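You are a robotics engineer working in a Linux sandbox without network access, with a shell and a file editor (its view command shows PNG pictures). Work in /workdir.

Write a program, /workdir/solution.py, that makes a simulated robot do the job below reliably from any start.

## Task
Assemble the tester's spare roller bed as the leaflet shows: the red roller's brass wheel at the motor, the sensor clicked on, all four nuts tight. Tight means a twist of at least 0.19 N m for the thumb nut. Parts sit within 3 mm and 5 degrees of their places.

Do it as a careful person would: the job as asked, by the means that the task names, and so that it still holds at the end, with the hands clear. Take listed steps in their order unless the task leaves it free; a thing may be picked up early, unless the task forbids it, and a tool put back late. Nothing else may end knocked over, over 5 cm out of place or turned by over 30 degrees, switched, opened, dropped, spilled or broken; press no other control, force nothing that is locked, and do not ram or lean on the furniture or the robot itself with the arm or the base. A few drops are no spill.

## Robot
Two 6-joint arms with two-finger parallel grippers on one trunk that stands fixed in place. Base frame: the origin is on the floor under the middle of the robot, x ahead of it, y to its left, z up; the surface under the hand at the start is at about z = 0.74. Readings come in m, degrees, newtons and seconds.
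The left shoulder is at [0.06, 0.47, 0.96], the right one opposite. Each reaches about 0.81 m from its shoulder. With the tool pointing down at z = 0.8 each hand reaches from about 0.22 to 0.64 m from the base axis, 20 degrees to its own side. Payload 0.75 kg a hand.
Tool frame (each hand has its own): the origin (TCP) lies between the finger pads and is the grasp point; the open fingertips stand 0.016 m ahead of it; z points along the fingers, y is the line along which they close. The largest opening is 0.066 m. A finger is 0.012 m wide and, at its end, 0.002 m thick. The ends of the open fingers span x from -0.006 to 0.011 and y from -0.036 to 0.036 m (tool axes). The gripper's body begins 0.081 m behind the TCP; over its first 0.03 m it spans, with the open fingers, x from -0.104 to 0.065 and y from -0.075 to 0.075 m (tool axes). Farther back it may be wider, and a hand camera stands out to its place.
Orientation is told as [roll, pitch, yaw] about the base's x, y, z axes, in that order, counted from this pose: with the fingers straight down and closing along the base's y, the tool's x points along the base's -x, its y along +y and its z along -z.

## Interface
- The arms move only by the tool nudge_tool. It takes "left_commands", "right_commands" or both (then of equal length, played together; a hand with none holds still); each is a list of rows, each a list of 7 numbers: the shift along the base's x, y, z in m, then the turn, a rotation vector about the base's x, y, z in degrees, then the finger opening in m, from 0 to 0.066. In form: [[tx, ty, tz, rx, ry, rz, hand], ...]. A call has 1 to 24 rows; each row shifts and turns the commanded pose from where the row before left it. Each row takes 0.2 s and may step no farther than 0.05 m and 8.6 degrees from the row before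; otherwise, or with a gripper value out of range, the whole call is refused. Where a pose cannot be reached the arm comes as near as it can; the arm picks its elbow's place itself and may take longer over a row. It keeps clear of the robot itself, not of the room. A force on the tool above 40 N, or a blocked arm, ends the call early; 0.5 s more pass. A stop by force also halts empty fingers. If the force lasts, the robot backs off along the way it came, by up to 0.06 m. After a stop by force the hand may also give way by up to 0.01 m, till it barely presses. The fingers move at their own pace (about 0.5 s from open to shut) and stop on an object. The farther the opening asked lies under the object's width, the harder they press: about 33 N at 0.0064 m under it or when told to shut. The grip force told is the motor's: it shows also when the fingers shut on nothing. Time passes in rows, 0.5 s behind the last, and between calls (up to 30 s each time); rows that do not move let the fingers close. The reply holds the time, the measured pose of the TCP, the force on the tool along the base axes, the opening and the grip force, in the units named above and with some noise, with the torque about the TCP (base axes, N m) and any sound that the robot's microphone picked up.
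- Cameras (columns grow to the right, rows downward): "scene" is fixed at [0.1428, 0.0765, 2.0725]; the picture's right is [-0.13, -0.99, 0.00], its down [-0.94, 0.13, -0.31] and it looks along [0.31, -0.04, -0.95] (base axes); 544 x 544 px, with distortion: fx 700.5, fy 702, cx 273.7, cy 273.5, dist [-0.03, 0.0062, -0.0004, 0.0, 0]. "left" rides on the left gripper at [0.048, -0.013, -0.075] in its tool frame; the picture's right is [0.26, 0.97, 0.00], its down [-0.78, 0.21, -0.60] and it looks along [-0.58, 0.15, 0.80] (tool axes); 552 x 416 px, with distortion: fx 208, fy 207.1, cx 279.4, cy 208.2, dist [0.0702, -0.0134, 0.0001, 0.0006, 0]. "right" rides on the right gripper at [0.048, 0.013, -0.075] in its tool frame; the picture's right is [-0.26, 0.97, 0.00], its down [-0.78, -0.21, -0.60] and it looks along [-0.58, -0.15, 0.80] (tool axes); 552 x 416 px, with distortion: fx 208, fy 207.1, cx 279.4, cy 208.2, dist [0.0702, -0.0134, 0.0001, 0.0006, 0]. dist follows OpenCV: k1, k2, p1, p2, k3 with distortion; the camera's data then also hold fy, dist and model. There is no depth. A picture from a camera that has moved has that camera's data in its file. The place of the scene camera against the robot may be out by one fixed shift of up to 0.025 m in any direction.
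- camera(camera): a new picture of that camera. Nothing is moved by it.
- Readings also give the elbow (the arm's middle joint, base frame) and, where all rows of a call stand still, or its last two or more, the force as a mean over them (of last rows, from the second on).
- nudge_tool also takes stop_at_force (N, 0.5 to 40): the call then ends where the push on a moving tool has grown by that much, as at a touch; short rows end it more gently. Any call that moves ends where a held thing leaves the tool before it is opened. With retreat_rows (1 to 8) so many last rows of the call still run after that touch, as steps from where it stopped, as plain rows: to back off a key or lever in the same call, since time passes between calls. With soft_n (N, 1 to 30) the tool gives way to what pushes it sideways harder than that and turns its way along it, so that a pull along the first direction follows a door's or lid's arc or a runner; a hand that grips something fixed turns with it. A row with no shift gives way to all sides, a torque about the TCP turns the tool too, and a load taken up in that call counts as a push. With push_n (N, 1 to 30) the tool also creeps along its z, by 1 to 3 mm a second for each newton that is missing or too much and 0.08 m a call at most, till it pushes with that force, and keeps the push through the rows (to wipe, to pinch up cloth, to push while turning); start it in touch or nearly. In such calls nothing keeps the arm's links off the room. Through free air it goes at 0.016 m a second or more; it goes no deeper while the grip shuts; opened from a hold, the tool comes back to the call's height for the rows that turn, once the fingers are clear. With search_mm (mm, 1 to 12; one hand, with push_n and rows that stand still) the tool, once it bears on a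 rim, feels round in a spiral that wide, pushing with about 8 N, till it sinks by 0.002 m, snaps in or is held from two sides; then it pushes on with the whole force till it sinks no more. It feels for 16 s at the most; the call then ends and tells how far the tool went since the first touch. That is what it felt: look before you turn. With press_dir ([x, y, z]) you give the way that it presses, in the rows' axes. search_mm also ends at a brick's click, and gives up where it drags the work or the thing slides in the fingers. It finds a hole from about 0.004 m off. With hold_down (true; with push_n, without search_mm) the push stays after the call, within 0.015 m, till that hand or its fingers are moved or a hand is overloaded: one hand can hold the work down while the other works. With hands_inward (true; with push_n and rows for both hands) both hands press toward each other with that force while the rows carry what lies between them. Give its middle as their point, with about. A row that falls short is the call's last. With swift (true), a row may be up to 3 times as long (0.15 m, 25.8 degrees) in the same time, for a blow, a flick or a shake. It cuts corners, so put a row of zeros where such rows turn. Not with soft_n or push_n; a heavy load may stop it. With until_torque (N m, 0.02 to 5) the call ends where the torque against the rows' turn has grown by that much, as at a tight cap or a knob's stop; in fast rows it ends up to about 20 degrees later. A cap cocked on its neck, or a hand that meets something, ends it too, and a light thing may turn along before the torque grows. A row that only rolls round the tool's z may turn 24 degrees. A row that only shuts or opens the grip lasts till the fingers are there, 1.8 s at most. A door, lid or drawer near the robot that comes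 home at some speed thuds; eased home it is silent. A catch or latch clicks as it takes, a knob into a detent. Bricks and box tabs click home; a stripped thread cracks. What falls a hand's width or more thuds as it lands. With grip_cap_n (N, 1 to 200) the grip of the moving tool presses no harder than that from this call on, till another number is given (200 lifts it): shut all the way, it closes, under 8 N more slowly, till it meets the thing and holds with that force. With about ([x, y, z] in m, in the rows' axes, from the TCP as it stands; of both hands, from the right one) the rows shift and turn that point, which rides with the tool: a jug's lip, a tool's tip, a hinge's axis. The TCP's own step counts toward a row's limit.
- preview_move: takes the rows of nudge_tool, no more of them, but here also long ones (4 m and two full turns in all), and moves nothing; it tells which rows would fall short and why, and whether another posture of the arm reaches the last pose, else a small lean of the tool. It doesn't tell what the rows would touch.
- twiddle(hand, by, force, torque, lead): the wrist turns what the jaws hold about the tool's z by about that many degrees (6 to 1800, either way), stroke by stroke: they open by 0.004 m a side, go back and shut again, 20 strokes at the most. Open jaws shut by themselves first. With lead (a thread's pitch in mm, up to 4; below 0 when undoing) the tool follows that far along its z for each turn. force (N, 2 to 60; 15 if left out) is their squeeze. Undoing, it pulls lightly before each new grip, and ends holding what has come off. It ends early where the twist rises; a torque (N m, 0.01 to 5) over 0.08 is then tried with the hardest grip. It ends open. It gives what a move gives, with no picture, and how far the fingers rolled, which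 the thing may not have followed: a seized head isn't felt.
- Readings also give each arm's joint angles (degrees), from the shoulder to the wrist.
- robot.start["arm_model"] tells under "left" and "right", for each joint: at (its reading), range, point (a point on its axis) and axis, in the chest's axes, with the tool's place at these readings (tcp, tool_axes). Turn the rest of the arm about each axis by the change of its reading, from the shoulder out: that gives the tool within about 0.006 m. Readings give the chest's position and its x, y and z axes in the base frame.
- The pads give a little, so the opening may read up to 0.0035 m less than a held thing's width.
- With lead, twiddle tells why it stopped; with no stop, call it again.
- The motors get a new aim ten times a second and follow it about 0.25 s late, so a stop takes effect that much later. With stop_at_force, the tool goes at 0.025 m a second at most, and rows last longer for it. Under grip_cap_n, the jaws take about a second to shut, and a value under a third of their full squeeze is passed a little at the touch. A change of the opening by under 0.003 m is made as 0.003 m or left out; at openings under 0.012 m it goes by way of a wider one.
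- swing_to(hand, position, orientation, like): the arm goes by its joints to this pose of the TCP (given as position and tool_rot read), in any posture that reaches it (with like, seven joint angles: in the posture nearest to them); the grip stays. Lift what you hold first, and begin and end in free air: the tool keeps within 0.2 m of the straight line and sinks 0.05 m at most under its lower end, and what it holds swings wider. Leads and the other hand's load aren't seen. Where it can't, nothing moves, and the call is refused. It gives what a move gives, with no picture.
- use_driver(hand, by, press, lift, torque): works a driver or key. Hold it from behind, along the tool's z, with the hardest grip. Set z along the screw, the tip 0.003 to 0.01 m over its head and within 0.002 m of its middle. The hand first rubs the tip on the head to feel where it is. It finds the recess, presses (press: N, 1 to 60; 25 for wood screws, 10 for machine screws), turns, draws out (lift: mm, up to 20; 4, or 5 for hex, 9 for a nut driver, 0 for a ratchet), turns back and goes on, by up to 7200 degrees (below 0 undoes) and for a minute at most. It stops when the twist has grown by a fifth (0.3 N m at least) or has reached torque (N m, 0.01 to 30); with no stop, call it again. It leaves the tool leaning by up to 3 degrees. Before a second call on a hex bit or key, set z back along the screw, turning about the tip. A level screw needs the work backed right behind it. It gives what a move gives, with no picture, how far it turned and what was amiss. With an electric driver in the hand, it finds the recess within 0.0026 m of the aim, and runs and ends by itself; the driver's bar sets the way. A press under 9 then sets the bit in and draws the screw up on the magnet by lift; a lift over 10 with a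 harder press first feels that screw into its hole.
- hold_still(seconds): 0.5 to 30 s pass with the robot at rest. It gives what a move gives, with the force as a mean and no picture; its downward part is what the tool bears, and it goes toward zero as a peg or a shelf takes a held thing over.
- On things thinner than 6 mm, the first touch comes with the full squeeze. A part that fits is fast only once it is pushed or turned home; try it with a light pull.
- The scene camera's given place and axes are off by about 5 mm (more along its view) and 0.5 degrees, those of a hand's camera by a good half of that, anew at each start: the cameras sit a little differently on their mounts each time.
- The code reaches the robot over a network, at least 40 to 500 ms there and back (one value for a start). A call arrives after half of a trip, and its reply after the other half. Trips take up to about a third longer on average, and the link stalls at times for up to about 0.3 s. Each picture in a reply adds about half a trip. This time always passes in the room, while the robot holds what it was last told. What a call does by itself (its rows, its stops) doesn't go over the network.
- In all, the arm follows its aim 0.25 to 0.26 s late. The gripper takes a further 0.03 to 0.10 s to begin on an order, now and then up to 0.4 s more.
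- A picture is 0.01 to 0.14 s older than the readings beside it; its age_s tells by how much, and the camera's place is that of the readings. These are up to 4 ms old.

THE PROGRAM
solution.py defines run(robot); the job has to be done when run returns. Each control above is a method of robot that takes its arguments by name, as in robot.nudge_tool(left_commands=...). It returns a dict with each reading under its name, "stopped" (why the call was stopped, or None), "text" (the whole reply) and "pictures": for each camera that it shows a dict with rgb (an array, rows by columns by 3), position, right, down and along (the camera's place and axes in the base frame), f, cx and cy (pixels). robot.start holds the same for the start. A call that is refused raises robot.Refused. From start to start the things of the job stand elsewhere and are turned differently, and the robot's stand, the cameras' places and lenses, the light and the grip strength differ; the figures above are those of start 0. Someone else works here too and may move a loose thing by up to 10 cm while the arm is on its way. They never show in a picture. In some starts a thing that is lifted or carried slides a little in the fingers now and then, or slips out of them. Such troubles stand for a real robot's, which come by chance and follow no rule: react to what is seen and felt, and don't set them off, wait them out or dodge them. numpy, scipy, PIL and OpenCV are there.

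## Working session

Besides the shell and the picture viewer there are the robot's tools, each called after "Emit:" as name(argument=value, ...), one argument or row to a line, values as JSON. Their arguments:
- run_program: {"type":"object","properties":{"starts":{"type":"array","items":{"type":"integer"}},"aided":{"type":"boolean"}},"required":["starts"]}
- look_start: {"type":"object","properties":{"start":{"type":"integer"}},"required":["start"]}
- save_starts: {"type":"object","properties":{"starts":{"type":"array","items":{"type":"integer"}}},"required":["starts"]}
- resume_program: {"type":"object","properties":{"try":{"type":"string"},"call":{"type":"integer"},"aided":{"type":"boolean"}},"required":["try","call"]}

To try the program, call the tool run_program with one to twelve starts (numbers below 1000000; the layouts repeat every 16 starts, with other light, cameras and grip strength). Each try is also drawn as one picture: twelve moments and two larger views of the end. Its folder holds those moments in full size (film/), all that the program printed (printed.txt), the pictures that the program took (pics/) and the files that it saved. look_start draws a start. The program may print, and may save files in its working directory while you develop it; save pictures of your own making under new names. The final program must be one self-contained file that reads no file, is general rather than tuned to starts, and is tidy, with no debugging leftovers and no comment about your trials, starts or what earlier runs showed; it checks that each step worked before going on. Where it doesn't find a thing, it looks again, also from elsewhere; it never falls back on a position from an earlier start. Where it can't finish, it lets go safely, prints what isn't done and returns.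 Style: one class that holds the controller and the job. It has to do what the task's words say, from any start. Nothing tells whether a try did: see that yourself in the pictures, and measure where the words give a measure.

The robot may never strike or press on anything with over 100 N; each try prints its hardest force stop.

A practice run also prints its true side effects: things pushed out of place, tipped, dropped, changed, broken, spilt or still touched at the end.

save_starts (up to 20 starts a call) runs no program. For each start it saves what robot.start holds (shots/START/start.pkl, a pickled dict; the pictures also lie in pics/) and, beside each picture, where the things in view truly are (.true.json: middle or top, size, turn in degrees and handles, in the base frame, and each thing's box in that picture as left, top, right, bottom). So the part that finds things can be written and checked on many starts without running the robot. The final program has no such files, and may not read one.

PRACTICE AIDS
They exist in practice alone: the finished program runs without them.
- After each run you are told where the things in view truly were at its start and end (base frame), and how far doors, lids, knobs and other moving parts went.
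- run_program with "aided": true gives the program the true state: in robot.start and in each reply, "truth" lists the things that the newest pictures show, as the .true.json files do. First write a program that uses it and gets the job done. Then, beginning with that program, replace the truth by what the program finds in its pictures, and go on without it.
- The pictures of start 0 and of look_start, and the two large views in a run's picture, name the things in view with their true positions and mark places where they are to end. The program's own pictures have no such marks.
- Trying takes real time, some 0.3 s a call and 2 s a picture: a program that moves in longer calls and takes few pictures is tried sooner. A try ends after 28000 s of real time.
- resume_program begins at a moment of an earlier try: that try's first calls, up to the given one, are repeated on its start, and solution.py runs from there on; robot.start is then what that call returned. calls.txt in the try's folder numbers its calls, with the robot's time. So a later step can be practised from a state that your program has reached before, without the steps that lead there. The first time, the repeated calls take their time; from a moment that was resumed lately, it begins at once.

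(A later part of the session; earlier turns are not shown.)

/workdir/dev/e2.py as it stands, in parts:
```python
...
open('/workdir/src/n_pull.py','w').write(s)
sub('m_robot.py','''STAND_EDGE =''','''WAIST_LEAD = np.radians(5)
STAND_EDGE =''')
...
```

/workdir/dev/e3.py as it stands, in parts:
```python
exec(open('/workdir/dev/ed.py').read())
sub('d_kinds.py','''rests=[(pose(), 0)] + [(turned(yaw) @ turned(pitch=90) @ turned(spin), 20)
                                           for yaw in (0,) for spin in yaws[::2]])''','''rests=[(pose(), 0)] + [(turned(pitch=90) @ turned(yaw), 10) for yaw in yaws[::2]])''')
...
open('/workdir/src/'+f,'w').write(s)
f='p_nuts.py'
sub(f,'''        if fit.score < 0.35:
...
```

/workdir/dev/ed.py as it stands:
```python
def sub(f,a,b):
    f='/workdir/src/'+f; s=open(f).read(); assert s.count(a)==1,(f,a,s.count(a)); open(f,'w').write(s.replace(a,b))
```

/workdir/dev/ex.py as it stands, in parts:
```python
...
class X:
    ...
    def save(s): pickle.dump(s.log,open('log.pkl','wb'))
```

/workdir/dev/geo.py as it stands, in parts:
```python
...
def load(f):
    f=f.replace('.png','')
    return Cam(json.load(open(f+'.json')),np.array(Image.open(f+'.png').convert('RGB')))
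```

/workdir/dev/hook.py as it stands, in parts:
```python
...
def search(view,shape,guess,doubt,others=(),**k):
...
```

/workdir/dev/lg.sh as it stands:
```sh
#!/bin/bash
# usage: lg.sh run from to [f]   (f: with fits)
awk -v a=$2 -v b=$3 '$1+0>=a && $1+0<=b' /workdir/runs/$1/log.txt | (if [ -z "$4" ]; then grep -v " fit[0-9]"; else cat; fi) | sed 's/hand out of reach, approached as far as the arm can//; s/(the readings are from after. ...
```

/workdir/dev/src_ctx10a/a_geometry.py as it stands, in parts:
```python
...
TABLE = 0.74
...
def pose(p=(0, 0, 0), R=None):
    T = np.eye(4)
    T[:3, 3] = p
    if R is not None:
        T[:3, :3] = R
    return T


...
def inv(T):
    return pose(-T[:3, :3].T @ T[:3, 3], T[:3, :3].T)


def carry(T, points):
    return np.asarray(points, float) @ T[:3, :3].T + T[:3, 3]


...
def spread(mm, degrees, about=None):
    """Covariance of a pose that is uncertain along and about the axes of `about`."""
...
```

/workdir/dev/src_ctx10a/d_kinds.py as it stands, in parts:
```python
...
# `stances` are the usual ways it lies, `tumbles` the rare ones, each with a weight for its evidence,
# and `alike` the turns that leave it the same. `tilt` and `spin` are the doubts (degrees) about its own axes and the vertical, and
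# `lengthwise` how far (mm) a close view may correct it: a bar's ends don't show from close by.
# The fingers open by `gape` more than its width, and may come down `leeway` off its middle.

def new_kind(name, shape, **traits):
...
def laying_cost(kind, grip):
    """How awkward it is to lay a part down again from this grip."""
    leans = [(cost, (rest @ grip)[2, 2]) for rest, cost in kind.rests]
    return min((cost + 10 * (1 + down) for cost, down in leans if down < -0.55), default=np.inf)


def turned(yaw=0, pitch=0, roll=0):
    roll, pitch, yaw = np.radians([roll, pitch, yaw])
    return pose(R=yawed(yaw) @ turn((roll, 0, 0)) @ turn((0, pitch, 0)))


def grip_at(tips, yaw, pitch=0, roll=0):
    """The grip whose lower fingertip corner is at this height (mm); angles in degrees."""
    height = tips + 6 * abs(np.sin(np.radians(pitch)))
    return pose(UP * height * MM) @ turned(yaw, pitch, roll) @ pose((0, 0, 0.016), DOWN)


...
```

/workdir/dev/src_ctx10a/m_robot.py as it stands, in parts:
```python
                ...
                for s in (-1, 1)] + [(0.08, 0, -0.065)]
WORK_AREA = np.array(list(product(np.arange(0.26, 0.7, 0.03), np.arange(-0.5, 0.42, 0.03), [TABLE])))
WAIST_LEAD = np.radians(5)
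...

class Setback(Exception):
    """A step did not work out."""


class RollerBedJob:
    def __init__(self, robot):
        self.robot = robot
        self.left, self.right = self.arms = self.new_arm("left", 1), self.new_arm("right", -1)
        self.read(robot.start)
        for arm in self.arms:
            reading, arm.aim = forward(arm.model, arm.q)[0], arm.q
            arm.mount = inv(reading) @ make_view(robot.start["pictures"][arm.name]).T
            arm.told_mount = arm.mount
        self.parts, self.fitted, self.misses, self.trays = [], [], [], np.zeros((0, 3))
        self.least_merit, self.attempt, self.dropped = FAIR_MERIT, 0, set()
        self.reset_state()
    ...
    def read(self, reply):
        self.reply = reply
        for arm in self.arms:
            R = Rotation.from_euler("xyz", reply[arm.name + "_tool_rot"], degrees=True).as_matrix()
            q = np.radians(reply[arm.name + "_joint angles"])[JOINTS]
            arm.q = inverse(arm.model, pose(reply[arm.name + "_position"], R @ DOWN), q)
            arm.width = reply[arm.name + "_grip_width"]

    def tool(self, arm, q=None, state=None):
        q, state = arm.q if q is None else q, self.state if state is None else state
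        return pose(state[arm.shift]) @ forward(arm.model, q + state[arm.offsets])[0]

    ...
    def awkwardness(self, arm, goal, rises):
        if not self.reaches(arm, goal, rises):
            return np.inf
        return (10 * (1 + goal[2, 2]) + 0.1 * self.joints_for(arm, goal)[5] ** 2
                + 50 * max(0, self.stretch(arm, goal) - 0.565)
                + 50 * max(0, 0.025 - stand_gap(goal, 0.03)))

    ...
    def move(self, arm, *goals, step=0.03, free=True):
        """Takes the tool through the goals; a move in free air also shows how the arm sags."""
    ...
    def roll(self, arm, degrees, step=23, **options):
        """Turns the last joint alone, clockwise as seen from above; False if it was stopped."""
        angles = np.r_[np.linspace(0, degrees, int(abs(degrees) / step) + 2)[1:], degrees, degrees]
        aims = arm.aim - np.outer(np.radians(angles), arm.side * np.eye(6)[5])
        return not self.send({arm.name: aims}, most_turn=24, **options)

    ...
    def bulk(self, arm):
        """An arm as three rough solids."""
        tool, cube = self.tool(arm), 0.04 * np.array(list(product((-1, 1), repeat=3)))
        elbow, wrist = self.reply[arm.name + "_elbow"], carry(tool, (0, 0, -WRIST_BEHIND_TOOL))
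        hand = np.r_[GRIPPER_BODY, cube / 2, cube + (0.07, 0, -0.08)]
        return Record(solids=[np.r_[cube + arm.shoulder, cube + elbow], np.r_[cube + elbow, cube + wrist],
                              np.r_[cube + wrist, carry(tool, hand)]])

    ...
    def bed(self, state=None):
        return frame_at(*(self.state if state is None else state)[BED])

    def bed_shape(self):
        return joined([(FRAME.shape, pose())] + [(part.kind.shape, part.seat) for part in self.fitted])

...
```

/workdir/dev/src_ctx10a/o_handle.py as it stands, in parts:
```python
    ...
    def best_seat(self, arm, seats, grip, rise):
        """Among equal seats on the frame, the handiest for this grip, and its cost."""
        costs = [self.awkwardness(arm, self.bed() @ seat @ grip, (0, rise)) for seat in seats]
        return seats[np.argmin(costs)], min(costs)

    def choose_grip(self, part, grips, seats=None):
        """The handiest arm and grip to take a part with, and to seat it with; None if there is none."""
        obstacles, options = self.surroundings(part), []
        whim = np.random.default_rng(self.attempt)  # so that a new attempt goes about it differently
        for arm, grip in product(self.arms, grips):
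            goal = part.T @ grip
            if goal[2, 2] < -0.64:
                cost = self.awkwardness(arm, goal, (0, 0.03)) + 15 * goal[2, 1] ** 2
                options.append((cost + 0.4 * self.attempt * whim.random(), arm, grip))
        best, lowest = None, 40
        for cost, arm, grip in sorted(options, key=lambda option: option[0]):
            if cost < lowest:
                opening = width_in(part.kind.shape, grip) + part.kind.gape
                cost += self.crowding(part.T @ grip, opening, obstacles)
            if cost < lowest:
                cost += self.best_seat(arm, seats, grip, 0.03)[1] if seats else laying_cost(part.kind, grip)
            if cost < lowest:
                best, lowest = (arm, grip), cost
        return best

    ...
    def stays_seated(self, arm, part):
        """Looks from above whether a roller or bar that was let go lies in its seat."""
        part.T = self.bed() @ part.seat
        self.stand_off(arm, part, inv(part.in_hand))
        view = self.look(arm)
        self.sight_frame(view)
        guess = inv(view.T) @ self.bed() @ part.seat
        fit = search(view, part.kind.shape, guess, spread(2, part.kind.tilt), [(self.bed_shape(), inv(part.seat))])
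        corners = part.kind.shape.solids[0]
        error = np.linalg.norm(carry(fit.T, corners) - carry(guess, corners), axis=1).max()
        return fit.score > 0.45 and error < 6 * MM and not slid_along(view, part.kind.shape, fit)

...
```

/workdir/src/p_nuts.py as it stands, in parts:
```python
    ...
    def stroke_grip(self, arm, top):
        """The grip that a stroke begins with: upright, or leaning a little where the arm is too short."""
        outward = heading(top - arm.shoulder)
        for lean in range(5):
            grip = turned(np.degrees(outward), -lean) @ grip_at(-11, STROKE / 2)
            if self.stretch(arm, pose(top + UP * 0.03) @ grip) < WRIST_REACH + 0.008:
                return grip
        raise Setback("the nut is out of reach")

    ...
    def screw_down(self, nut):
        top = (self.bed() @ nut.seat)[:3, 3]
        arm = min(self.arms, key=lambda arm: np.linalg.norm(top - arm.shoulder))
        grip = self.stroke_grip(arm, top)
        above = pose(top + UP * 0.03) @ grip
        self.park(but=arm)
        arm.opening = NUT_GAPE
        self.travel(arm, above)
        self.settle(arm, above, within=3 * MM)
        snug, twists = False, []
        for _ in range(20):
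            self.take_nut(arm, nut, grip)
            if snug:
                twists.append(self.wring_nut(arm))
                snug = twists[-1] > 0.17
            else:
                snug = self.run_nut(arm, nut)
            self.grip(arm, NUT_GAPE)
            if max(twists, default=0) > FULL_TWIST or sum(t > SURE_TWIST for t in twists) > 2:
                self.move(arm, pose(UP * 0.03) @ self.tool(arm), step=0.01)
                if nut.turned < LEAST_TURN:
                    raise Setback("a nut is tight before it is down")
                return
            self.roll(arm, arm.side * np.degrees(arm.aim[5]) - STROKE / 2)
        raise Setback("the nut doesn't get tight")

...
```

```bash
cd /workdir; cat > /tmp/e.py <<'EOF'
import sys; sys.path.insert(0,'dev')
from ed import sub
sub('p_nuts.py','for lean in range(5):','for lean in range(7):')
sub('p_nuts.py','''                return
            self.roll(arm, arm.side''','''                return
            if carry(self.tool(arm), FINGERTIPS)[2] < PLATE_TOP + (RAIL_TOP + BAR_HEIGHT + 5) * MM:
                self.move(arm, pose(UP * 0.006) @ self.tool(arm))
            self.roll(arm, arm.side''')
EOF
python3 /tmp/e.py; grep -n "^FINGERTIPS" src/*; dev/lg.sh 043_start113 58 72 f | cut -c1-170; echo; dev/lg.sh 043_start116 76 88 f | cut -c1-170
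```

```text
src/a_geometry.py:20:FINGERTIPS = np.array([0.0, 0.0, 0.016])
62 fit12 frame score 0.72 sup 1163 [-0.83 -1.61 -2.92 0.24 -0.1 -0.49]
62 find_frame -> [ 0.37 0. -3.15]
62 best_spot -> [ 0.37 0. -3.15] [ 0.36 -0. -3.14] 3.0
62 bring_frame_near -> [ 0.37 0. -3.15] unhandy 16.9
62 fit_part ==== sensor [0. 0.] t144
64 fit13 sensor score 0.85 sup 122 [-2.25 -2. 0.28 -0.15 0.66 -2.57]
64 fit14 sensor score 0.62 sup 86 [-4.86 -1.77 -4.4 2.68 0.92 0.4 ]
64 fit15 sensor score 0.64 sup 71 [-5.51 0.55 4.08 2.68 -0.72 -0.45]
64 fit16 sensor score 0.73 sup 82 [-2.69 -3.18 -0.43 -0.5 -2.14 -1.26]
64 fit17 sensor score 0.63 sup 88 [-5.71 -3.15 -4.76 1.5 -2.05 0.34]
64 fit18 sensor score 0.61 sup 87 [ 1.82 -3.2 0.43 0.21 -2.12 1.27]
64 fit19 sensor score 0.61 sup 68 [ 4.65 -2.04 4.47 -1.44 -1.97 -0.27]
64 fit20 sensor score 0.84 sup 93 [-2.52 2.05 -0.27 -0.07 -0.75 2.61]
65 pick right [ 458.06 -376.19 765.58] tilt 1 lean 1 roll -1 yaw -1
66 fit21 sensor score 0.88 sup 126 [-0.24 0.05 0.22 -0.13 0.02 0.4 ]
66 sidestep -> 0
68 fit22 sensor score 0.01 sup 2 [ 0.83 -0.06 0.03 0. -0.04 -0.05]
68 SETBACK in accept : the sensor isn't where it was seen
68 recover t156

79 fit15 frame score 0.72 sup 1066 [-0.17 -0.29 -1.16 0.02 0.09 -0.16]
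79 find_frame -> [ 0.36 -0.01 -0.02]
79 best_spot -> [ 0.36 -0.01 -0.02] [ 0.36 -0. -0. ] 3.0
79 bring_frame_near -> [ 0.36 -0.01 -0.02] unhandy 16.9
79 fit_part ==== sensor [0. 0.] t206
81 fit16 sensor score 0.79 sup 114 [ 0.22 4.01 -4.89 0.19 0.09 -3.11]
81 fit17 sensor score 0.59 sup 82 [-0.82 4.64 -1.3 3.45 0.23 0.22]
81 fit18 sensor score 0.59 sup 66 [-0.55 -5.83 1.31 3.22 -0.2 -0.18]
81 fit19 sensor score 0.73 sup 82 [ 0.09 -7.57 -7.05 -1.05 -2.41 -0.81]
81 fit20 sensor score 0.52 sup 73 [ 8.97 -6.03 -1.2 0.87 -2.67 -1.05]
81 fit21 sensor score 0.62 sup 88 [-1.03 -7.69 6.87 0.19 -2.35 0.81]
81 fit22 sensor score 0.52 sup 58 [-10.02 -3.18 0.92 -0.78 -2.03 0.07]
81 fit23 sensor score 0.77 sup 85 [ 0.2 -4.11 4.67 0.33 -0.24 3.19]
82 pick right [ 347.28 -315.05 760.41] tilt 0 lean 0 roll -0 yaw -47
83 fit24 sensor score 0.85 sup 121 [-0.09 0.02 -0.48 0.01 -0.01 0.25]
83 sidestep -> 0
85 fit25 sensor score 0.02 sup 3 [ 0.07 0. -0.03 -0.01 -0.02 0.02]
85 SETBACK in accept : the sensor isn't where it was seen
85 recover t223
```

```bash
cd /workdir; dev/lg.sh 043_start124 480 505 f | cut -c1-150 | grep -v " fit.* score 0.[0-2]"; echo; grep -h SETBACK runs/043_*/log.txt | sed 's/^[0-9]* //' | cut -c1-80 | sort | uniq -c | sort -rn
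```

```text
480 wring_nut -> 0.38 0.0236
482 screw_down -> turned 2108
482 fit_part ==== thumb nut [ 98. -61.] t933
487 fit211 thumb nut score 0.30 sup 36 [-4.43 6.29 5.74 0.11 12.29 0. ]
487 fit215 thumb nut score 0.32 sup 32 [ 7.25 1.74 -6.76 -0.13 1.99 -0. ]
487 fit221 thumb nut score 0.30 sup 35 [-6.58 3.55 8.32 0.41 2.51 0. ]
487 fit222 thumb nut score 0.30 sup 36 [-1.22 2.9 6.92 -1.18 0.35 -0. ]
487 fit223 thumb nut score 0.31 sup 32 [-9.75 5.65 4.43 2.78 25.01 0. ]
487 fit225 thumb nut score 0.34 sup 34 [ 4.77 -0.66 -9.65 3.53 1.03 0. ]
487 fit226 thumb nut score 0.30 sup 29 [-0.9 -3.89 1.97 -2.84 -7.33 -0. ]
487 SETBACK in accept : the thumb nut isn't where it was seen
487 recover t955
492 fit229 frame score 0.65 sup 1255 [ 0.57 -0.38 -0.99 -0.18 0.01 0.08]
492 find_frame -> [ 0.36 -0. 0. ]
493 spot_parts -> scene tnut(643 389 1.15)
493 fit_part ==== thumb nut [ 98. -61.] t971
495 SETBACK in accept : the thumb nut isn't where it was seen
495 recover t979
499 fit250 frame score 0.65 sup 1263 [ 0.01 -1.08 -1.04 -0.19 0.03 -0.04]
499 find_frame -> [ 0.36 -0. -0. ]
500 spot_parts -> scene
500 fit_part ==== thumb nut [ 98. -61.] t990
501 spot_parts -> scene
503 spot_parts -> right
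505 spot_parts -> right

     13 SETBACK in screw_down : the nut is out of reach
      2 SETBACK in sight_part : the clamp bar has moved
      2 SETBACK in accept : the thumb nut isn't where it was seen
      2 SETBACK in accept : the sensor isn't where it was seen
      2 SETBACK in accept : the clamp bar isn't where it was seen
      1 SETBACK in take_nut : the nut wasn't gripped
      1 SETBACK in move : stopped in row 6 (right hand): the held thing left the tool; t
      1 SETBACK in move : stopped in row 4 (left hand): the force on the tool passed its
```

```bash
cd /workdir; dev/lg.sh 043_start124 505 540 | cut -c1-170 | head -20; grep -n "spot_parts" runs/043_start124/log.txt | cut -c1-260 | head -12; python3 - <<'EOF'
import pickle
f=open('/workdir/runs/043_start124/calls.pkl','rb')
last=None
while True:
    try: c=pickle.load(f)
    except EOFError: break
    t=c[3].get('truth')
    if t and 240<c[0]<520:
        n=[(round(o['centre'][0]*1e3),round(o['centre'][1]*1e3),round(o['centre'][2]*1e3)) for o in t if o['name']=='thumb nut']
        if n!=last and c[1]=='camera' and c[2]['camera']=='scene': print(c[0],n); last=n
EOF
```

```text
505 spot_parts -> right
507 spot_parts -> right tnut(358 -240 1.50) tnut(315 -228 1.17)
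510 pick right [ 359.32 -237.64 754.4 ] tilt 0 lean 8 roll -0 yaw 30
511 sidestep -> 0
516 pick -> 0.0239 [ 0.45 0.26 0.41 0.22 -0.04 0.01]
523 lower -> True [ 0.76 0.45 0.94 0.05 -0.29 0.14] lean 8 roll -0 yaw 45 [-6.0, -5.3, 2.6]
525 holds_fast -> True
528 screw_down ==== t1044
536 run_nut -> right False 300 0.0232 0.06
14:23   spot_parts -> scene ssor(302 -307 1.62) rler(551 278 1.45) iler(548 230 1.47) iler(554 326 1.45) iler(557 373 1.43) cbar(513 -292 1.74) cbar(625 -227 1.56) tnut(461 -129 1.62) tnut(439 -181 1.57) tnut(412 -112 1.15)
172:218   spot_parts -> scene cbar(643 -224 1.68) tnut(462 -130 1.62) tnut(440 -182 1.58) tnut(412 -114 1.20)
188:236   spot_parts -> scene cbar(299 -262 1.86) tnut(462 -130 1.62) tnut(440 -182 1.58) tnut(644 385 1.15)
205:249   spot_parts -> scene cbar(299 -262 1.67) tnut(462 -129 1.62) tnut(440 -182 1.57) tnut(412 -114 1.18) tnut(643 389 1.15)
225:262   spot_parts -> scene cbar(299 -261 1.65) tnut(462 -129 1.61) tnut(440 -181 1.57) tnut(412 -114 1.17)
366:493   spot_parts -> scene tnut(643 389 1.15)
392:500   spot_parts -> scene
394:501   spot_parts -> scene
395:503   spot_parts -> right
396:505   spot_parts -> right
397:507   spot_parts -> right tnut(358 -240 1.50) tnut(315 -228 1.17)
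248 [(465, -133, 751), (443, -185, 751), (320, -226, 747), (362, -240, 747)]
492 [(267, -68, 799), (268, 54, 799), (320, -226, 747), (362, -240, 747)]
```

```bash
cd /workdir; ls runs/043_start124/pics | grep scene | tail -8; python3 - <<'EOF'
from PIL import Image
import glob
f=sorted(glob.glob('/workdir/runs/043_start124/pics/*scene.png'))
im=Image.open(f[-3]).resize((1088,1088),Image.BICUBIC).crop((200,250,1088,900)); im.save('/workdir/pics/a.png'); print(f[-3])
EOF
```

```text
550_scene.json
550_scene.png
551_scene.json
551_scene.png
552_scene.json
552_scene.png
786_scene.json
786_scene.png
/workdir/runs/043_start124/pics/551_scene.png
```

View /workdir/pics/a.png

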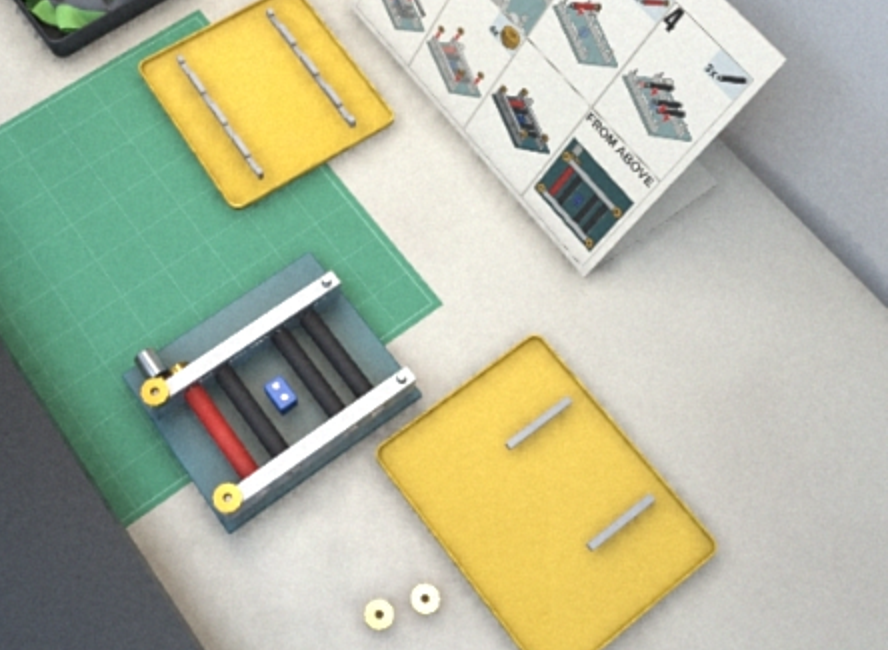

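```bash
cd /workdir; cat src/a_geometry.py; sed -n 40,200p src/b_models.py
```

```text
"""Assembles the spare roller bed: sensor, four rollers, two clamp bars, four thumb nuts.

Parts are located by fitting their edges to the pictures. The bed's frame also serves as the
calibration target for both arms and the scene camera. Poses are 4 x 4 matrices in metres.
"""
from itertools import product
from types import SimpleNamespace as Record

import cv2
import numpy as np
from scipy.spatial import ConvexHull
from scipy.spatial.transform import Rotation

MM = 0.001
TABLE = 0.74
PLATE_TOP = TABLE + 13 * MM
REACH_AHEAD = 0.2, 0.71
DOWN = np.diag([-1.0, 1.0, -1.0])
UP = np.array([0.0, 0.0, 1.0])
FINGERTIPS = np.array([0.0, 0.0, 0.016])


# Poses

def pose(p=(0, 0, 0), R=None):
    T = np.eye(4)
    T[:3, 3] = p
    if R is not None:
        T[:3, :3] = R
    return T


def turn(vector):
    return cv2.Rodrigues(np.array(vector, float))[0]


def yawed(angle):
    return turn([0, 0, angle])


def heading(v):
    return np.arctan2(v[1], v[0])


def wrap(angle, period=2 * np.pi):
    return (angle + period / 2) % period - period / 2


def unit(v):
    return v / (np.linalg.norm(v, axis=-1, keepdims=True) + 1e-15)


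def squared_up(axes):
    """The rotation whose columns are nearest to these axes."""
    u, _, vt = np.linalg.svd(np.transpose(axes))
    return u @ vt


def inv(T):
    return pose(-T[:3, :3].T @ T[:3, 3], T[:3, :3].T)


def carry(T, points):
    return np.asarray(points, float) @ T[:3, :3].T + T[:3, 3]


def twist(x):
    return pose(x[:3], turn(x[3:]))


def untwist(T):
    return np.r_[T[:3, 3], Rotation.from_matrix(T[:3, :3]).as_rotvec()]


def gap(A, B):
    """The shift and the turn, in base axes, that lead from pose A to pose B."""
    return untwist(pose(B[:3, 3] - A[:3, 3], B[:3, :3] @ A[:3, :3].T))


def spread(mm, degrees, about=None):
    """Covariance of a pose that is uncertain along and about the axes of `about`."""
    sigma = np.r_[np.broadcast_to(mm, 3) * MM, np.radians(np.broadcast_to(degrees, 3))]
    A = np.eye(6)
    if about is not None:
        A[:3, :3] = A[3:, 3:] = about[:3, :3]
        A[:3, 3:] = np.cross(about[:3, 3], about[:3, :3].T).T
    return A @ np.diag(sigma ** 2) @ A.T


def forward(arm, q):
    """The tool's pose and Jacobian at joint angles q."""
    R, t, axes, points = np.eye(3), np.zeros(3), [], []
    for axis, point, angle in zip(arm.axes, arm.points, q - arm.zero):
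        axes.append(R @ axis)
        points.append(R @ point + t)
        R = R @ turn(axis * angle)
        t = points[-1] - R @ point
    T = pose(t, R) @ arm.home
    return T, np.vstack([np.cross(axes, T[:3, 3] - points).T, np.transpose(axes)])


def inverse(arm, goal, q):
    """The joint angles next to q that bring the tool to the goal."""
    for _ in range(30):
        T, J = forward(arm, q)
        error = gap(T, goal)
        if np.abs(error).max() < 1e-6:
            break
        step = np.linalg.solve(J.T @ J + 1e-6 * np.eye(6), J.T @ error)
        q = q + step * min(1, 0.4 / np.abs(step).max())
    return q


def add_circle(shape, centre, radius, axis=UP):
    points, tangents = circle(centre, axis, radius, max(16, int(2 * np.pi * radius / shape.step)))
    shape.points += list(points)
    shape.tangents += list(tangents)


def add_rod(shape, a, b, radius):
    a, b = np.array(a, float), np.array(b, float)
    axis = unit(b - a)
    for end in (a, b):
        add_circle(shape, end, radius, axis)
    count = max(2, int(np.linalg.norm(b - a) / shape.step))
    shape.rods.append((between(a, b, count) * MM, axis, radius * MM))
    shape.solids.append(np.vstack([circle(end, axis, radius, 12)[0] for end in (a, b)]))


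def with_planes(shape):
    faces = [np.unique(ConvexHull(solid).equations.round(7), axis=0) for solid in shape.solids]
    most = max(map(len, faces))
    shape.planes = np.array([f[np.arange(most) % len(f)] for f in faces], np.float32)
    return shape


def finished(shape):
    shape.points, shape.tangents = np.array(shape.points) * MM, np.array(shape.tangents)
    shape.solids = [np.array(solid) * MM for solid in shape.solids]
    return with_planes(shape)


def joined(placed):
    """One shape made of finished shapes, each at its pose."""
    return with_planes(Record(
        points=np.vstack([carry(T, shape.points) for shape, T in placed]),
        tangents=np.vstack([shape.tangents @ T[:3, :3].T for shape, T in placed]),
        rods=[(carry(T, spine), T[:3, :3] @ axis, radius)
              for shape, T in placed for spine, axis, radius in shape.rods],
        solids=[carry(T, solid) for shape, T in placed for solid in shape.solids]))


def surface(shape, T):
    """Points on the edges of a shape at T, and along the tops of its rods."""
    return np.vstack([carry(T, shape.points)]
                     + [carry(T, spine) + UP * radius for spine, _, radius in shape.rods])


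RAIL_Y, RAIL_TOP, STUD_X, STUD_TOP, AXLE_Z = 61, 27, 98, 47, 18.7
NOTCHES = (-67, -33, 33, 67)
SENSOR_HEIGHT, BAR_HEIGHT, NUT_HEIGHT, THREAD_PITCH = 23.3, 11.6, 15, 1.25


def frame_shape():
    """Origin on the plate under the sensor's peg; the motor is at -x on the +y side."""
    shape = new_shape(3)
    add_box(shape, (-113.7, 113.7), (-77, 113.7), (-11, 0))
    sides = [-110] + [x + s * 8.45 for x in NOTCHES for s in (-1, 1)] + [110]
    teeth = [[(a, 10.6), (a, 25.2), (a + 1.4, RAIL_TOP), (b - 1.4, RAIL_TOP), (b, 25.2), (b, 10.6)]
             for a, b in zip(sides[::2], sides[1::2])]
    foot = [(sides[-1], 0), (sides[0], 0)]
    for y in (-RAIL_Y, RAIL_Y):
        add_prism(shape, [(x, y - 8, z) for x, z in foot + sum(teeth, [])[1:-1]], (0, 16, 0))
        for outline in teeth + [foot + [teeth[0][0], teeth[-1][-1]]]:
            shape.solids.append([(x, y + s, z) for x, z in outline for s in (-8, 8)])
        for x in (-STUD_X, STUD_X):
            add_rod(shape, (x, y, RAIL_TOP), (x, y, STUD_TOP - 0.9), 3.75)
            add_circle(shape, (x, y, STUD_TOP + 0.1), 2.95)
    add_box(shape, (-3.9, 3.9), (-7, 7), (0, 6.1))
    add_box(shape, (-3, 3), (-6, 6), (6.1, 8))
    add_rod(shape, (-86.2, 82.9, 19), (-86.2, 110.9, 19), 11.8)
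    add_rod(shape, (-86.2, 71.8, 19), (-86.2, 80.2, 19), 5.3)
    return finished(shape)


def sensor_shape():
    """Origin in the middle of the top."""
    shape = new_shape(2)
    add_box(shape, (-9.7, 9.7), (-14.8, 14.8), (-SENSOR_HEIGHT, 0))
    for y in (-7, 7):
        add_circle(shape, (0, y, 0.55), 3.25)
    return finished(shape)


def roller_shape(wheel):
    """Origin in the middle of the body, the axis along y, the brass wheel at +y."""
    shape = new_shape(3)
    add_rod(shape, (0, -51.3, 0), (0, 51.3, 0), 9.95)
    for s in (-1, 1):
        add_rod(shape, (0, s * 55.05, 0), (0, s * 62.8, 0), 7.9)
    if wheel:
        add_rod(shape, (0, 71.8, 0), (0, 79.6, 0), 12.1)
    return finished(shape)


def bar_shape():
    """Origin in the middle of the top, the length along x."""
    shape = new_shape(4)
    add_box(shape, (-109.9, 109.9), (-8, 8), (-BAR_HEIGHT, 0))
    for x in (-STUD_X, STUD_X):
        add_circle(shape, (x, 0, 0), 4.55)
    return finished(shape)


def nut_shape():
    """Origin in the middle of the top; the narrow collar is underneath."""
    shape = new_shape(2)
    add_rod(shape, (0, 0, -10), (0, 0, 0), 12.6)
    add_rod(shape, (0, 0, -NUT_HEIGHT), (0, 0, -10), 8)
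    for z in (0, -NUT_HEIGHT):
        add_circle(shape, (0, 0, z), 4.15)
    return finished(shape)


def finger_shape(opening):
    """Both fingers in the tool's frame."""
    tip, heel = (9.1, 0.4, 17), (-0.7, 0, 15.8)
    bend, root, back = (-10.4, 2.7, -10.8), (-22.8, 6.1, -45.3), (18.2, 23.6, -31.5)
    apex, kink, corner = (2.5, 2.05, -1.5), (9.8, 5.4, -37), (-16.9, 7.3, -55.6)
    edges = ((tip, heel), (heel, bend), (bend, root), (tip, back), (apex, kink), (apex, corner),
             ((2, 7.5, -55.6), corner))
    wedge = [tip, heel, bend, root, back, (18, 5, -31.5), (-24, 7, -58), (-10, 24, -31.5)]
    knuckle = [(x, y, z) for x, z in ((18, -31), (24, -37), (26, -46), (22, -54), (0, -50))
               for y in (6, 28)]
    base = list(product((-24, 18), (7, 30), (-56, -72)))
    shape = new_shape(2.5)
    for side in (-1, 1):
        def placed(points):
            return (np.array(points) + (0, opening / MM / 2, 0)) * (1, side, 1)
        for edge in edges:
            a, b = placed(edge)
            add_line(shape, a, a + (b - a) * (0.8 if edge[1] is back else 1))
        shape.solids += [placed(solid) for solid in (wedge, knuckle, base)]
    return finished(shape)
```

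```bash
cd /workdir; cat src/c_vision.py; cat src/*.py | awk 'length>105' | wc -l; cat src/*.py | awk 'length>110' | wc -l
```

```text
# Fitting a shape's edges to a picture

def make_view(picture):
    rgb = np.asarray(picture["rgb"])
    axes = [picture[name] for name in ("right", "down", "along")]
    return Record(
        T=pose(picture["position"], squared_up(axes)), rgb=rgb,
        image=cv2.GaussianBlur(np.sqrt(rgb.astype(np.float32) / 255 + 0.02), (0, 0), 0.6),
        focus=np.array([picture["f"], picture.get("fy", picture["f"])]),
        centre=np.array([picture["cx"], picture["cy"]]),
        distortion=picture.get("dist", (0, 0, 0, 0, 0)), free=np.ones(rgb.shape[:2], bool))


def project(view, points):
    depth = np.maximum(points[..., 2], MM)
    x, y = points[..., 0] / depth, points[..., 1] / depth
    r = np.minimum(x * x + y * y, 3.3)
    k1, k2, p1, p2, k3 = view.distortion
    gain = 1 + r * (k1 + r * (k2 + r * k3))
    bent = [x * gain + 2 * p1 * x * y + p2 * (r + 2 * x * x),
            y * gain + p1 * (r + 2 * y * y) + 2 * p2 * x * y]
    return np.stack(bent, -1) * view.focus + view.centre


def sample(image, pixels):
    pixels = pixels.astype(np.float32)
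    return cv2.remap(image, pixels[..., 0], pixels[..., 1], cv2.INTER_LINEAR,
                     borderMode=cv2.BORDER_REPLICATE)


def is_free(view, pixels):
    height, width = view.free.shape
    u, v = np.moveaxis(np.rint(np.clip(pixels, 0, (width - 1, height - 1))).astype(int), -1, 0)
    return (u > 2) & (u < width - 3) & (v > 2) & (v < height - 3) & view.free[v, u]


def cover(view, shape, T):
    """Marks what a shape hides in the view, so that nothing is matched there."""
    mask = np.zeros(view.free.shape, np.uint8)
    for solid in shape.solids:
        corners = carry(T, solid)
        points = np.vstack([corners, ((corners[:, None] + corners) / 2).reshape(-1, 3)])
        pixels = project(view, points[points[:, 2] > 5 * MM]).clip(-2000, 2000)
        if len(pixels) > 2:
            cv2.fillConvexPoly(mask, cv2.convexHull(np.rint(pixels).astype(np.int32)), 1)
    view.free = view.free & (cv2.dilate(mask, np.ones((7, 7), np.uint8)) == 0)


def hidden(shape, eye, points):
    """Which points lie behind one of the shape's solids, seen from the eye."""
    normals, offsets = shape.planes[..., :3].reshape(-1, 3), shape.planes[..., 3].ravel() + 1e-4
    a = normals @ eye.astype(np.float32) + offsets
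    b = points.astype(np.float32) @ normals.T + offsets
    with np.errstate(divide="ignore", invalid="ignore"):
        t = a / (a - b)
    size = (len(points),) + shape.planes.shape[:2]
    enter = np.where(a > 0, np.where(b > 0, 2, t), 0).reshape(size).max(2)
    leave = np.where((a <= 0) & (b > 0), t, 1).reshape(size).min(2)
    return (enter < leave).any(1)


def visible_edges(shape, T, others=()):
    """Edge samples of a shape at T in the camera; `others` are shapes in its own frame."""
    eye = inv(T)[:3, 3]
    points, tangents = [shape.points], [shape.tangents]
    for spine, axis, radius in shape.rods:
        sight = eye - spine[0]
        sight -= axis * (sight @ axis)
        ratio = radius / max(np.linalg.norm(sight), radius)
        if ratio < 0.8:
            side = np.cross(axis, unit(sight)) * np.sqrt(1 - ratio ** 2)
            points += [spine + radius * (unit(sight) * ratio + s * side) for s in (-1, 1)]
            tangents.append(np.tile(axis, (2 * len(spine), 1)))
    points, tangents = np.concatenate(points), np.concatenate(tangents)
    for other, place in [(shape, pose()), *others]:
        back = inv(place)
        seen = ~hidden(other, carry(back, eye), carry(back, points))
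        points, tangents = points[seen], tangents[seen]
    return points, tangents


def cover_edges(view, shape, T):
    """Marks a shape's own edges in the view, so that they aren't taken for another one's."""
    points, tangents = visible_edges(shape, T)
    ahead = carry(T, np.vstack([points + tangents * shift * MM for shift in (-1, 0, 1)]))
    pixels = project(view, ahead[ahead[:, 2] > 0.015])
    u, v = np.rint(pixels[is_free(view, pixels)]).astype(int).T
    mask = np.zeros(view.free.shape, np.uint8)
    mask[v, u] = 1
    view.free = view.free & (cv2.dilate(mask, np.ones((5, 5), np.uint8)) == 0)


def in_picture(view, T, points, tangents):
    """The samples that show in the view, with their pixels and edge normals."""
    ahead = carry(T, points)
    pixels = project(view, ahead)
    along = project(view, ahead + 1e-4 * tangents @ T[:3, :3].T) - pixels
    long_enough = np.linalg.norm(along, axis=1) * ahead[:, 2] > 0.2e-4 * view.focus[0]
    shown = is_free(view, pixels) & (ahead[:, 2] > 0.015) & long_enough
    return points[shown], pixels[shown], unit(along[shown])[:, ::-1] * (-1, 1)


def match_edges(view, pixels, normals, sigma):
    """For each sample, the offset of the likeliest edge along its normal, and its weight."""
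    reach = np.ceil(2.5 * sigma) + 2
    steps = np.arange(-reach, reach + 0.1, 0.5)
    lines = pixels[:, None] + normals[:, None] * steps[:, None]
    along = (normals[:, ::-1] * (1, -1))[:, None]
    profile = sum(sample(view.image, lines + k * along) for k in (-1, 0, 1)) / 3
    slope = np.linalg.norm(profile[:, 2:] - profile[:, :-2], axis=2)
    a, b, c = slope[:, :-2], slope[:, 1:-1], slope[:, 2:]
    offset = steps[2:-2] + 0.25 * (a - c) / np.minimum(a - 2 * b + c, -1e-9)
    weight = ((b >= a) & (b > c)) * b * b / (b * b + 0.025 ** 2)
    weight = weight * np.exp(-0.5 * (offset / sigma) ** 2)
    best = np.arange(len(pixels)), weight.argmax(1)
    return offset[best], weight[best]


def refine(view, shape, T, guess, doubt, others=(), sigmas=(3, 2, 1.5, 1, 0.7, 0.7)):
    """Pulls the pose T onto the nearest edges, held back by the guess and its covariance."""
    prior = np.linalg.inv(doubt)
    for i, sigma in enumerate(sigmas):
        if i % 2 == 0:
            edges = visible_edges(shape, T, others)
        points, pixels, normals = in_picture(view, T, *edges)
        if len(points) < 10:
            return Record(T=T, information=0 * prior, score=0, support=0)
        offset, weight = match_edges(view, pixels, normals, sigma)
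        moved = project(view, carry(T, points[:, None] + 1e-5 * np.eye(3))) - pixels[:, None]
        slope = np.einsum("nkj,nj->nk", moved, normals) * 1e5
        J = np.c_[slope, np.cross(points, slope)]
        weighted = J.T * weight / (2 * sigma) ** 2
        pull = weighted @ offset - prior @ untwist(inv(guess) @ T)
        T = T @ twist(np.linalg.solve(weighted @ J + prior, pull))
    return Record(T=T, information=weighted @ J, score=weight.mean(), support=weight.sum())


def evidence(fit):
    """Edges found less edges missed: compares fits that show different amounts of a shape."""
    return fit.support * (1 - 0.33 / max(fit.score, 0.01))


def slid_along(view, shape, fit):
    """A clearly better fit of a long shape further along its length, or else None."""
    size = np.ptp(shape.points, axis=0)
    if size.max() < 0.1:
        return None
    axis = np.eye(3)[size.argmax()]
    slid = [fit.T @ pose(axis * shift * MM) for shift in range(-100, 101, 10) if shift]
    best = max((refine(view, shape, T, T, spread(1 + 2 * axis, 0.7)) for T in slid), key=evidence)
    moved = np.linalg.norm((best.T - fit.T)[:3, 3]) > 7 * MM
    return best if moved and evidence(best) > evidence(fit) + 9 else None


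def edge_maps(image, free, blur, floor=0.025):
    """Edge strength in eight directions, widened by `blur` pixels."""
    gx, gy = (cv2.Sobel(image, cv2.CV_32F, k, 1 - k, scale=1 / 8) for k in (1, 0))
    xx, yy, xy = (gx * gx).sum(2), (gy * gy).sum(2), (gx * gy).sum(2)
    strength = (xx + yy) / (xx + yy + floor ** 2) * free
    double_angle = np.arctan2(2 * xy, xx - yy)
    maps = []
    for k in range(8):
        edges = (strength * np.exp(4 * np.cos(double_angle - k * np.pi / 4) - 4)).astype(np.float32)
        edges = cv2.dilate(edges, np.ones((blur // 2 * 2 + 1,) * 2, np.uint8))
        edges = cv2.GaussianBlur(edges, (0, 0), blur / 2)
        maps.append(edges - 0.7 * cv2.GaussianBlur(edges, (0, 0), 3 * blur))
    return np.array(maps)


def direction_of(normals):
    return np.rint(heading(normals.T) * 8 / np.pi).astype(int) % 8


def search(view, shape, guess, doubt, others=(), keep=5):
    """The best fit of a shape among poses drawn around the guess."""
    random = np.random.default_rng(0)
    points, _, normals = in_picture(view, guess, *visible_edges(shape, guess, others))
    fits = [refine(view, shape, guess, guess, doubt, others)]
    if len(points) < 10:
        return fits[0]
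    chosen = random.permutation(len(points))[:250]
    points, directions = points[chosen], direction_of(normals[chosen])
    maps, root = edge_maps(view.image, view.free, 4), np.linalg.cholesky(doubt)

    def rate(draws):
        x = draws @ root.T
        turned = points @ Rotation.from_rotvec(x[:, 3:]).as_matrix().transpose(0, 2, 1)
        pixels = project(view, carry(guess, turned + x[:, None, :3]))
        at = np.rint(pixels.clip(0, np.subtract(view.free.shape[::-1], 1))).astype(int)
        return maps[directions, at[..., 1], at[..., 0]].mean(1) - 0.002 * (draws ** 2).sum(1)

    draws = random.normal(size=(3000, 6)) * 1.2
    for scatter, best in ((0.3, 60), (0.12, 30)):
        draws = draws[np.argsort(-rate(draws))[:best]]
        brood = draws[:, None] + random.normal(size=(best, 40, 6)) * scatter
        brood[:, 0] = draws
        draws = brood[np.arange(best), rate(brood.reshape(-1, 6)).reshape(best, 40).argmax(1)]
    tried = [project(view, carry(fits[0].T, points))]
    for draw in draws[np.argsort(-rate(draws))]:
        T = guess @ twist(root @ draw)
        pixels = project(view, carry(T, points))
        if len(fits) <= keep and all(np.abs(pixels - p).sum(1).mean() > 3 for p in tried):
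            tried.append(pixels)
            fits.append(refine(view, shape, T, guess, doubt, others))
    best = max(fits, key=lambda fit: fit.support * fit.score)
    return refine(view, shape, best.T, guess, doubt, others, sigmas=(1.5, 1, 1, 0.7, 0.7))


19
6
```

```bash
cd /workdir; cp -r src dev/src_ctx11a; cat > /tmp/e.py <<'EOF'
import sys,glob,re; sys.path.insert(0,'dev')
from ed import sub
sub('m_robot.py','''class Setback(Exception):
    """A step did not work out."""


class RollerBedJob:
''','''class RollerBedJob:
    """The controller and the job. A step that doesn't work out raises RuntimeError and is tried anew."""

''')
for f in glob.glob('src/*.py'):
    s=open(f).read(); open(f,'w').write(s.replace('Setback','RuntimeError'))
sub('d_kinds.py','''# and `alike` the turns that leave it the same. `tilt` and `spin` are the doubts (degrees) about its own axes and the vertical, and
# `lengthwise` how far (mm) a close view may correct it: a bar's ends don't show from close by.
# The fingers open by `gape` more than its width, and may come down `leeway` off its middle.
''','''# and `alike` the turns that leave it the same. `tilt` and `spin` are the doubts (degrees) about its
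# own axes and the vertical, and `lengthwise` is how far (mm) a close view may correct it.
# The fingers open by `gape` more than its width, and may come down `leeway` off its middle.
''')
EOF
python3 /tmp/e.py; echo "Setback=RuntimeError" >> dev/lib.py; awk 'length>105 {print FILENAME":"FNR": "$0}' src/*.py; grep -n "except" src/*.py
```

```text
src/d_kinds.py:48:     return [middle @ turned(yaw, pitch) @ grip_at(-2, 0) for yaw in yaws for pitch in range(-180, 180, 15)]
src/d_kinds.py:78:     return new_kind(name, shape, tint=tint, stances=[pose(UP * 0.016) @ T for T in ways], tumbles=tumbles,
src/m_robot.py:50:         """Per arm six joint offsets and a shift, then the scene camera's error and the frame's x, y, yaw."""
src/m_robot.py:268:         return Record(solids=[np.r_[cube + arm.shoulder, cube + elbow], np.r_[cube + elbow, cube + wrist],
src/m_seek.py:5:         """The scene camera's view of the table; a parked arm that is in its way swings inward meanwhile."""
src/m_seek.py:43:         """Adds the loose parts of these kinds that show; a dropped one that doesn't is sought on the frame."""
src/m_seek.py:64:             part.merit -= 0.2 * sum(kind is part.kind and all(abs(carry(inv(part.footing), place)) < extent)
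src/m_seek.py:66:         return sorted((part for part in spotted if part.merit > self.least_merit), key=lambda part: -part.merit)
src/m_seek.py:69:         """Lists a loose part. One on the frame comes first, and may lie at any height along the sight."""
src/n_pull.py:45:         spots = np.array(list(product(np.arange(0.3, 0.42, 0.005), np.arange(-0.08, 0.07, 0.005), [square])))
src/o_handle.py:18:         """Fits a loose part near the pose T; a fit that lies within the bed or the table counts for nothing."""
src/o_handle.py:73:         """Makes sure that a long part is held by its middle, and the brass wheel is at the expected end."""
src/o_handle.py:117:                 cost += self.best_seat(arm, seats, grip, 0.03)[1] if seats else laying_cost(part.kind, grip)
src/o_handle.py:199:         tips = np.array(list(product((-0.006, 0.009), (-arm.width / 2 - 0.007, arm.width / 2 + 0.007), [0.016])))
src/o_handle.py:201:         spots = np.array(list(product(np.arange(0.28, 0.5, 0.02), arm.side * np.arange(0.1, 0.44, 0.02))))
src/o_handle.py:218:             options.append((cost + costs.min() + 300 * drop + self.awkwardness(arm, goal, (0, 0.05)), goal))
src/o_handle.py:326:         fit = search(view, part.kind.shape, guess, spread(2, part.kind.tilt), [(self.bed_shape(), inv(part.seat))])
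src/p_nuts.py:8:         """The grip that a stroke begins with: upright, or leaning a little where the arm is too short."""
src/o_handle.py:343:        except RuntimeError:
src/p_nuts.py:116:            except (RuntimeError, self.robot.Refused) as setback:
src/p_nuts.py:149:        except RuntimeError as setback:
src/p_nuts.py:153:        except (RuntimeError, self.robot.Refused) as setback:
```

```bash
cd /workdir; cat > /tmp/e.py <<'EOF'
import sys,glob,re; sys.path.insert(0,'dev')
from ed import sub
sub('d_kinds.py','''    return [middle @ turned(yaw, pitch) @ grip_at(-2, 0) for yaw in yaws for pitch in range(-180, 180, 15)]''','''    return [middle @ turned(*angles) @ grip_at(-2, 0) for angles in product(yaws, range(-180, 180, 15))]''')
sub('d_kinds.py','''for T in ways], tumbles=tumbles,
                    tilt=(1.5, 0.01, 5), alike=alike,''','''for T in ways],
                    tumbles=tumbles, tilt=(1.5, 0.01, 5), alike=alike,''')
sub('m_robot.py','''"""Per arm six joint offsets and a shift, then the scene camera's error and the frame's x, y, yaw."""''','''"""Per arm six joint offsets and a shift, the scene camera's error, the frame's x, y and yaw."""''')
sub('m_robot.py','''        return Record(solids=[np.r_[cube + arm.shoulder, cube + elbow], np.r_[cube + elbow, cube + wrist],
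                              np.r_[cube + wrist, carry(tool, hand)]])''','''        ends = cube + arm.shoulder, cube + elbow, cube + wrist, carry(tool, hand)
        return Record(solids=[np.vstack(link) for link in zip(ends, ends[1:])])''')
sub('m_seek.py','''"""The scene camera's view of the table; a parked arm that is in its way swings inward meanwhile."""''','''"""The scene camera's view of the table; a parked arm in its way swings inward meanwhile."""''')
sub('m_seek.py','''"""Adds the loose parts of these kinds that show; a dropped one that doesn't is sought on the frame."""''','''"""Lists the loose parts of these kinds that show; a dropped one is also sought on the frame."""''')
sub('m_seek.py','''            part.merit -= 0.2 * sum(kind is part.kind and all(abs(carry(inv(part.footing), place)) < extent)
                                    for kind, place in self.misses)
        return sorted((part for part in spotted if part.merit > self.least_merit), key=lambda part: -part.merit)''','''            part.merit -= 0.2 * sum(all(abs(carry(inv(part.footing), place)) < extent)
                                    for kind, place in self.misses if kind is part.kind)
        spotted = [part for part in spotted if part.merit > self.least_merit]
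        return sorted(spotted, key=lambda part: -part.merit)''')
sub('m_seek.py','''"""Lists a loose part. One on the frame comes first, and may lie at any height along the sight."""''','''"""Lists a loose part. One on the frame comes first; it may lie at any height along the sight."""''')
sub('n_pull.py','''        spots = np.array(list(product(np.arange(0.3, 0.42, 0.005), np.arange(-0.08, 0.07, 0.005), [square])))''','''        spots = lattice(np.arange(0.3, 0.42, 0.005), np.arange(-0.08, 0.07, 0.005), [square])''')
sub('o_handle.py','''"""Fits a loose part near the pose T; a fit that lies within the bed or the table counts for nothing."""''','''"""Fits a loose part near the pose T; a fit within the bed or the table counts for nothing."""''')
sub('o_handle.py','''"""Makes sure that a long part is held by its middle, and the brass wheel is at the expected end."""''','''"""Makes sure that a long part is held by its middle, and which end the brass wheel is at."""''')
sub('o_handle.py','''            if cost < lowest:
                cost += self.best_seat(arm, seats, grip, 0.03)[1] if seats else laying_cost(part.kind, grip)
''','''            if cost < lowest:
                cost += (self.best_seat(arm, seats, grip, 0.03)[1] if seats
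                         else laying_cost(part.kind, grip))
''')
sub('o_handle.py','''np.array(list(product((-0.006, 0.009), (-arm.width / 2 - 0.007, arm.width / 2 + 0.007), [0.016])))''','''lattice((-0.006, 0.009), (-arm.width / 2 - 0.007, arm.width / 2 + 0.007), [0.016])''')
sub('o_handle.py','''np.array(list(product(np.arange(0.28, 0.5, 0.02), arm.side * np.arange(0.1, 0.44, 0.02))))''','''lattice(np.arange(0.28, 0.5, 0.02), arm.side * np.arange(0.1, 0.44, 0.02))''')
sub('o_handle.py','''            options.append((cost + costs.min() + 300 * drop + self.awkwardness(arm, goal, (0, 0.05)), goal))''','''            cost += costs.min() + 300 * drop + self.awkwardness(arm, goal, (0, 0.05))
            options.append((cost, goal))''')
sub('o_handle.py','''        guess = inv(view.T) @ self.bed() @ part.seat
        fit = search(view, part.kind.shape, guess, spread(2, part.kind.tilt), [(self.bed_shape(), inv(part.seat))])''','''        guess, others = inv(view.T) @ self.bed() @ part.seat, [(self.bed_shape(), inv(part.seat))]
        fit = search(view, part.kind.shape, guess, spread(2, part.kind.tilt), others)''')
sub('p_nuts.py','''"""The grip that a stroke begins with: upright, or leaning a little where the arm is too short."""''','''"""The grip that a stroke begins with: upright, or leaning a bit where the arm is too short."""''')
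sub('m_robot.py','''np.array(list(product(np.arange(0.26, 0.7, 0.03), np.arange(-0.5, 0.42, 0.03), [TABLE])))''','''lattice(np.arange(0.26, 0.7, 0.03), np.arange(-0.5, 0.42, 0.03), [TABLE])''')
sub('m_robot.py','''0.04 * np.array(list(product((-1, 1), repeat=3)))''','''0.04 * lattice((-1, 1), (-1, 1), (-1, 1))''')
sub('a_geometry.py','''def squared_up(axes):''','''def lattice(*values):
    return np.array(list(product(*values)))


def squared_up(axes):''')
sub('p_nuts.py','''            except (RuntimeError, self.robot.Refused) as setback:
                reason''','''            except (RuntimeError, ValueError, self.robot.Refused) as setback:
                reason''')
EOF
python3 /tmp/e.py; awk 'length>105 {print FILENAME":"FNR": "$0}' src/*.py; cat > dev/build.sh <<'EOF'
cd /workdir; cat src/[a-z]_*.py > solution.py; python3 -c "
import runpy; print(runpy.run_path('solution.py')['run'])"; wc solution.py
EOF
sh dev/build.sh; python3 - <<'EOF'
import ast,re
s=open('/workdir/solution.py').read(); t=ast.parse(s)
names=[n.name for n in ast.walk(t) if isinstance(n,ast.FunctionDef)]
for n in t.body:
    if isinstance(n,ast.Assign):
        names+=[x.id for tg in n.targets for x in ast.walk(tg) if isinstance(x,ast.Name)]
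print('unused',[n for n in names if len(re.findall(r'\b%s\b'%n,s))<2])
L=s.split('\n')
for i,l in enumerate(L):
    if re.match(r'(def |class |# [A-Z])',l) and i>2 and not L[i-1].startswith('#') and not (L[i-1]=='' and (L[i-2]=='' or L[i-2].startswith('#'))): print('blank',i,l)
    if l=='' and i>2 and L[i-1]=='' and L[i-2]=='': print('triple',i)
    if l.startswith('    def ') and L[i-1]=='' and L[i-2]=='': print('double',i)
    if l!=l.rstrip(): print('trail',i)
EOF
```

```text
<function run at 0x7fa5267bd800>
 1785 10373 84438 solution.py
unused ['run', '__init__']
```

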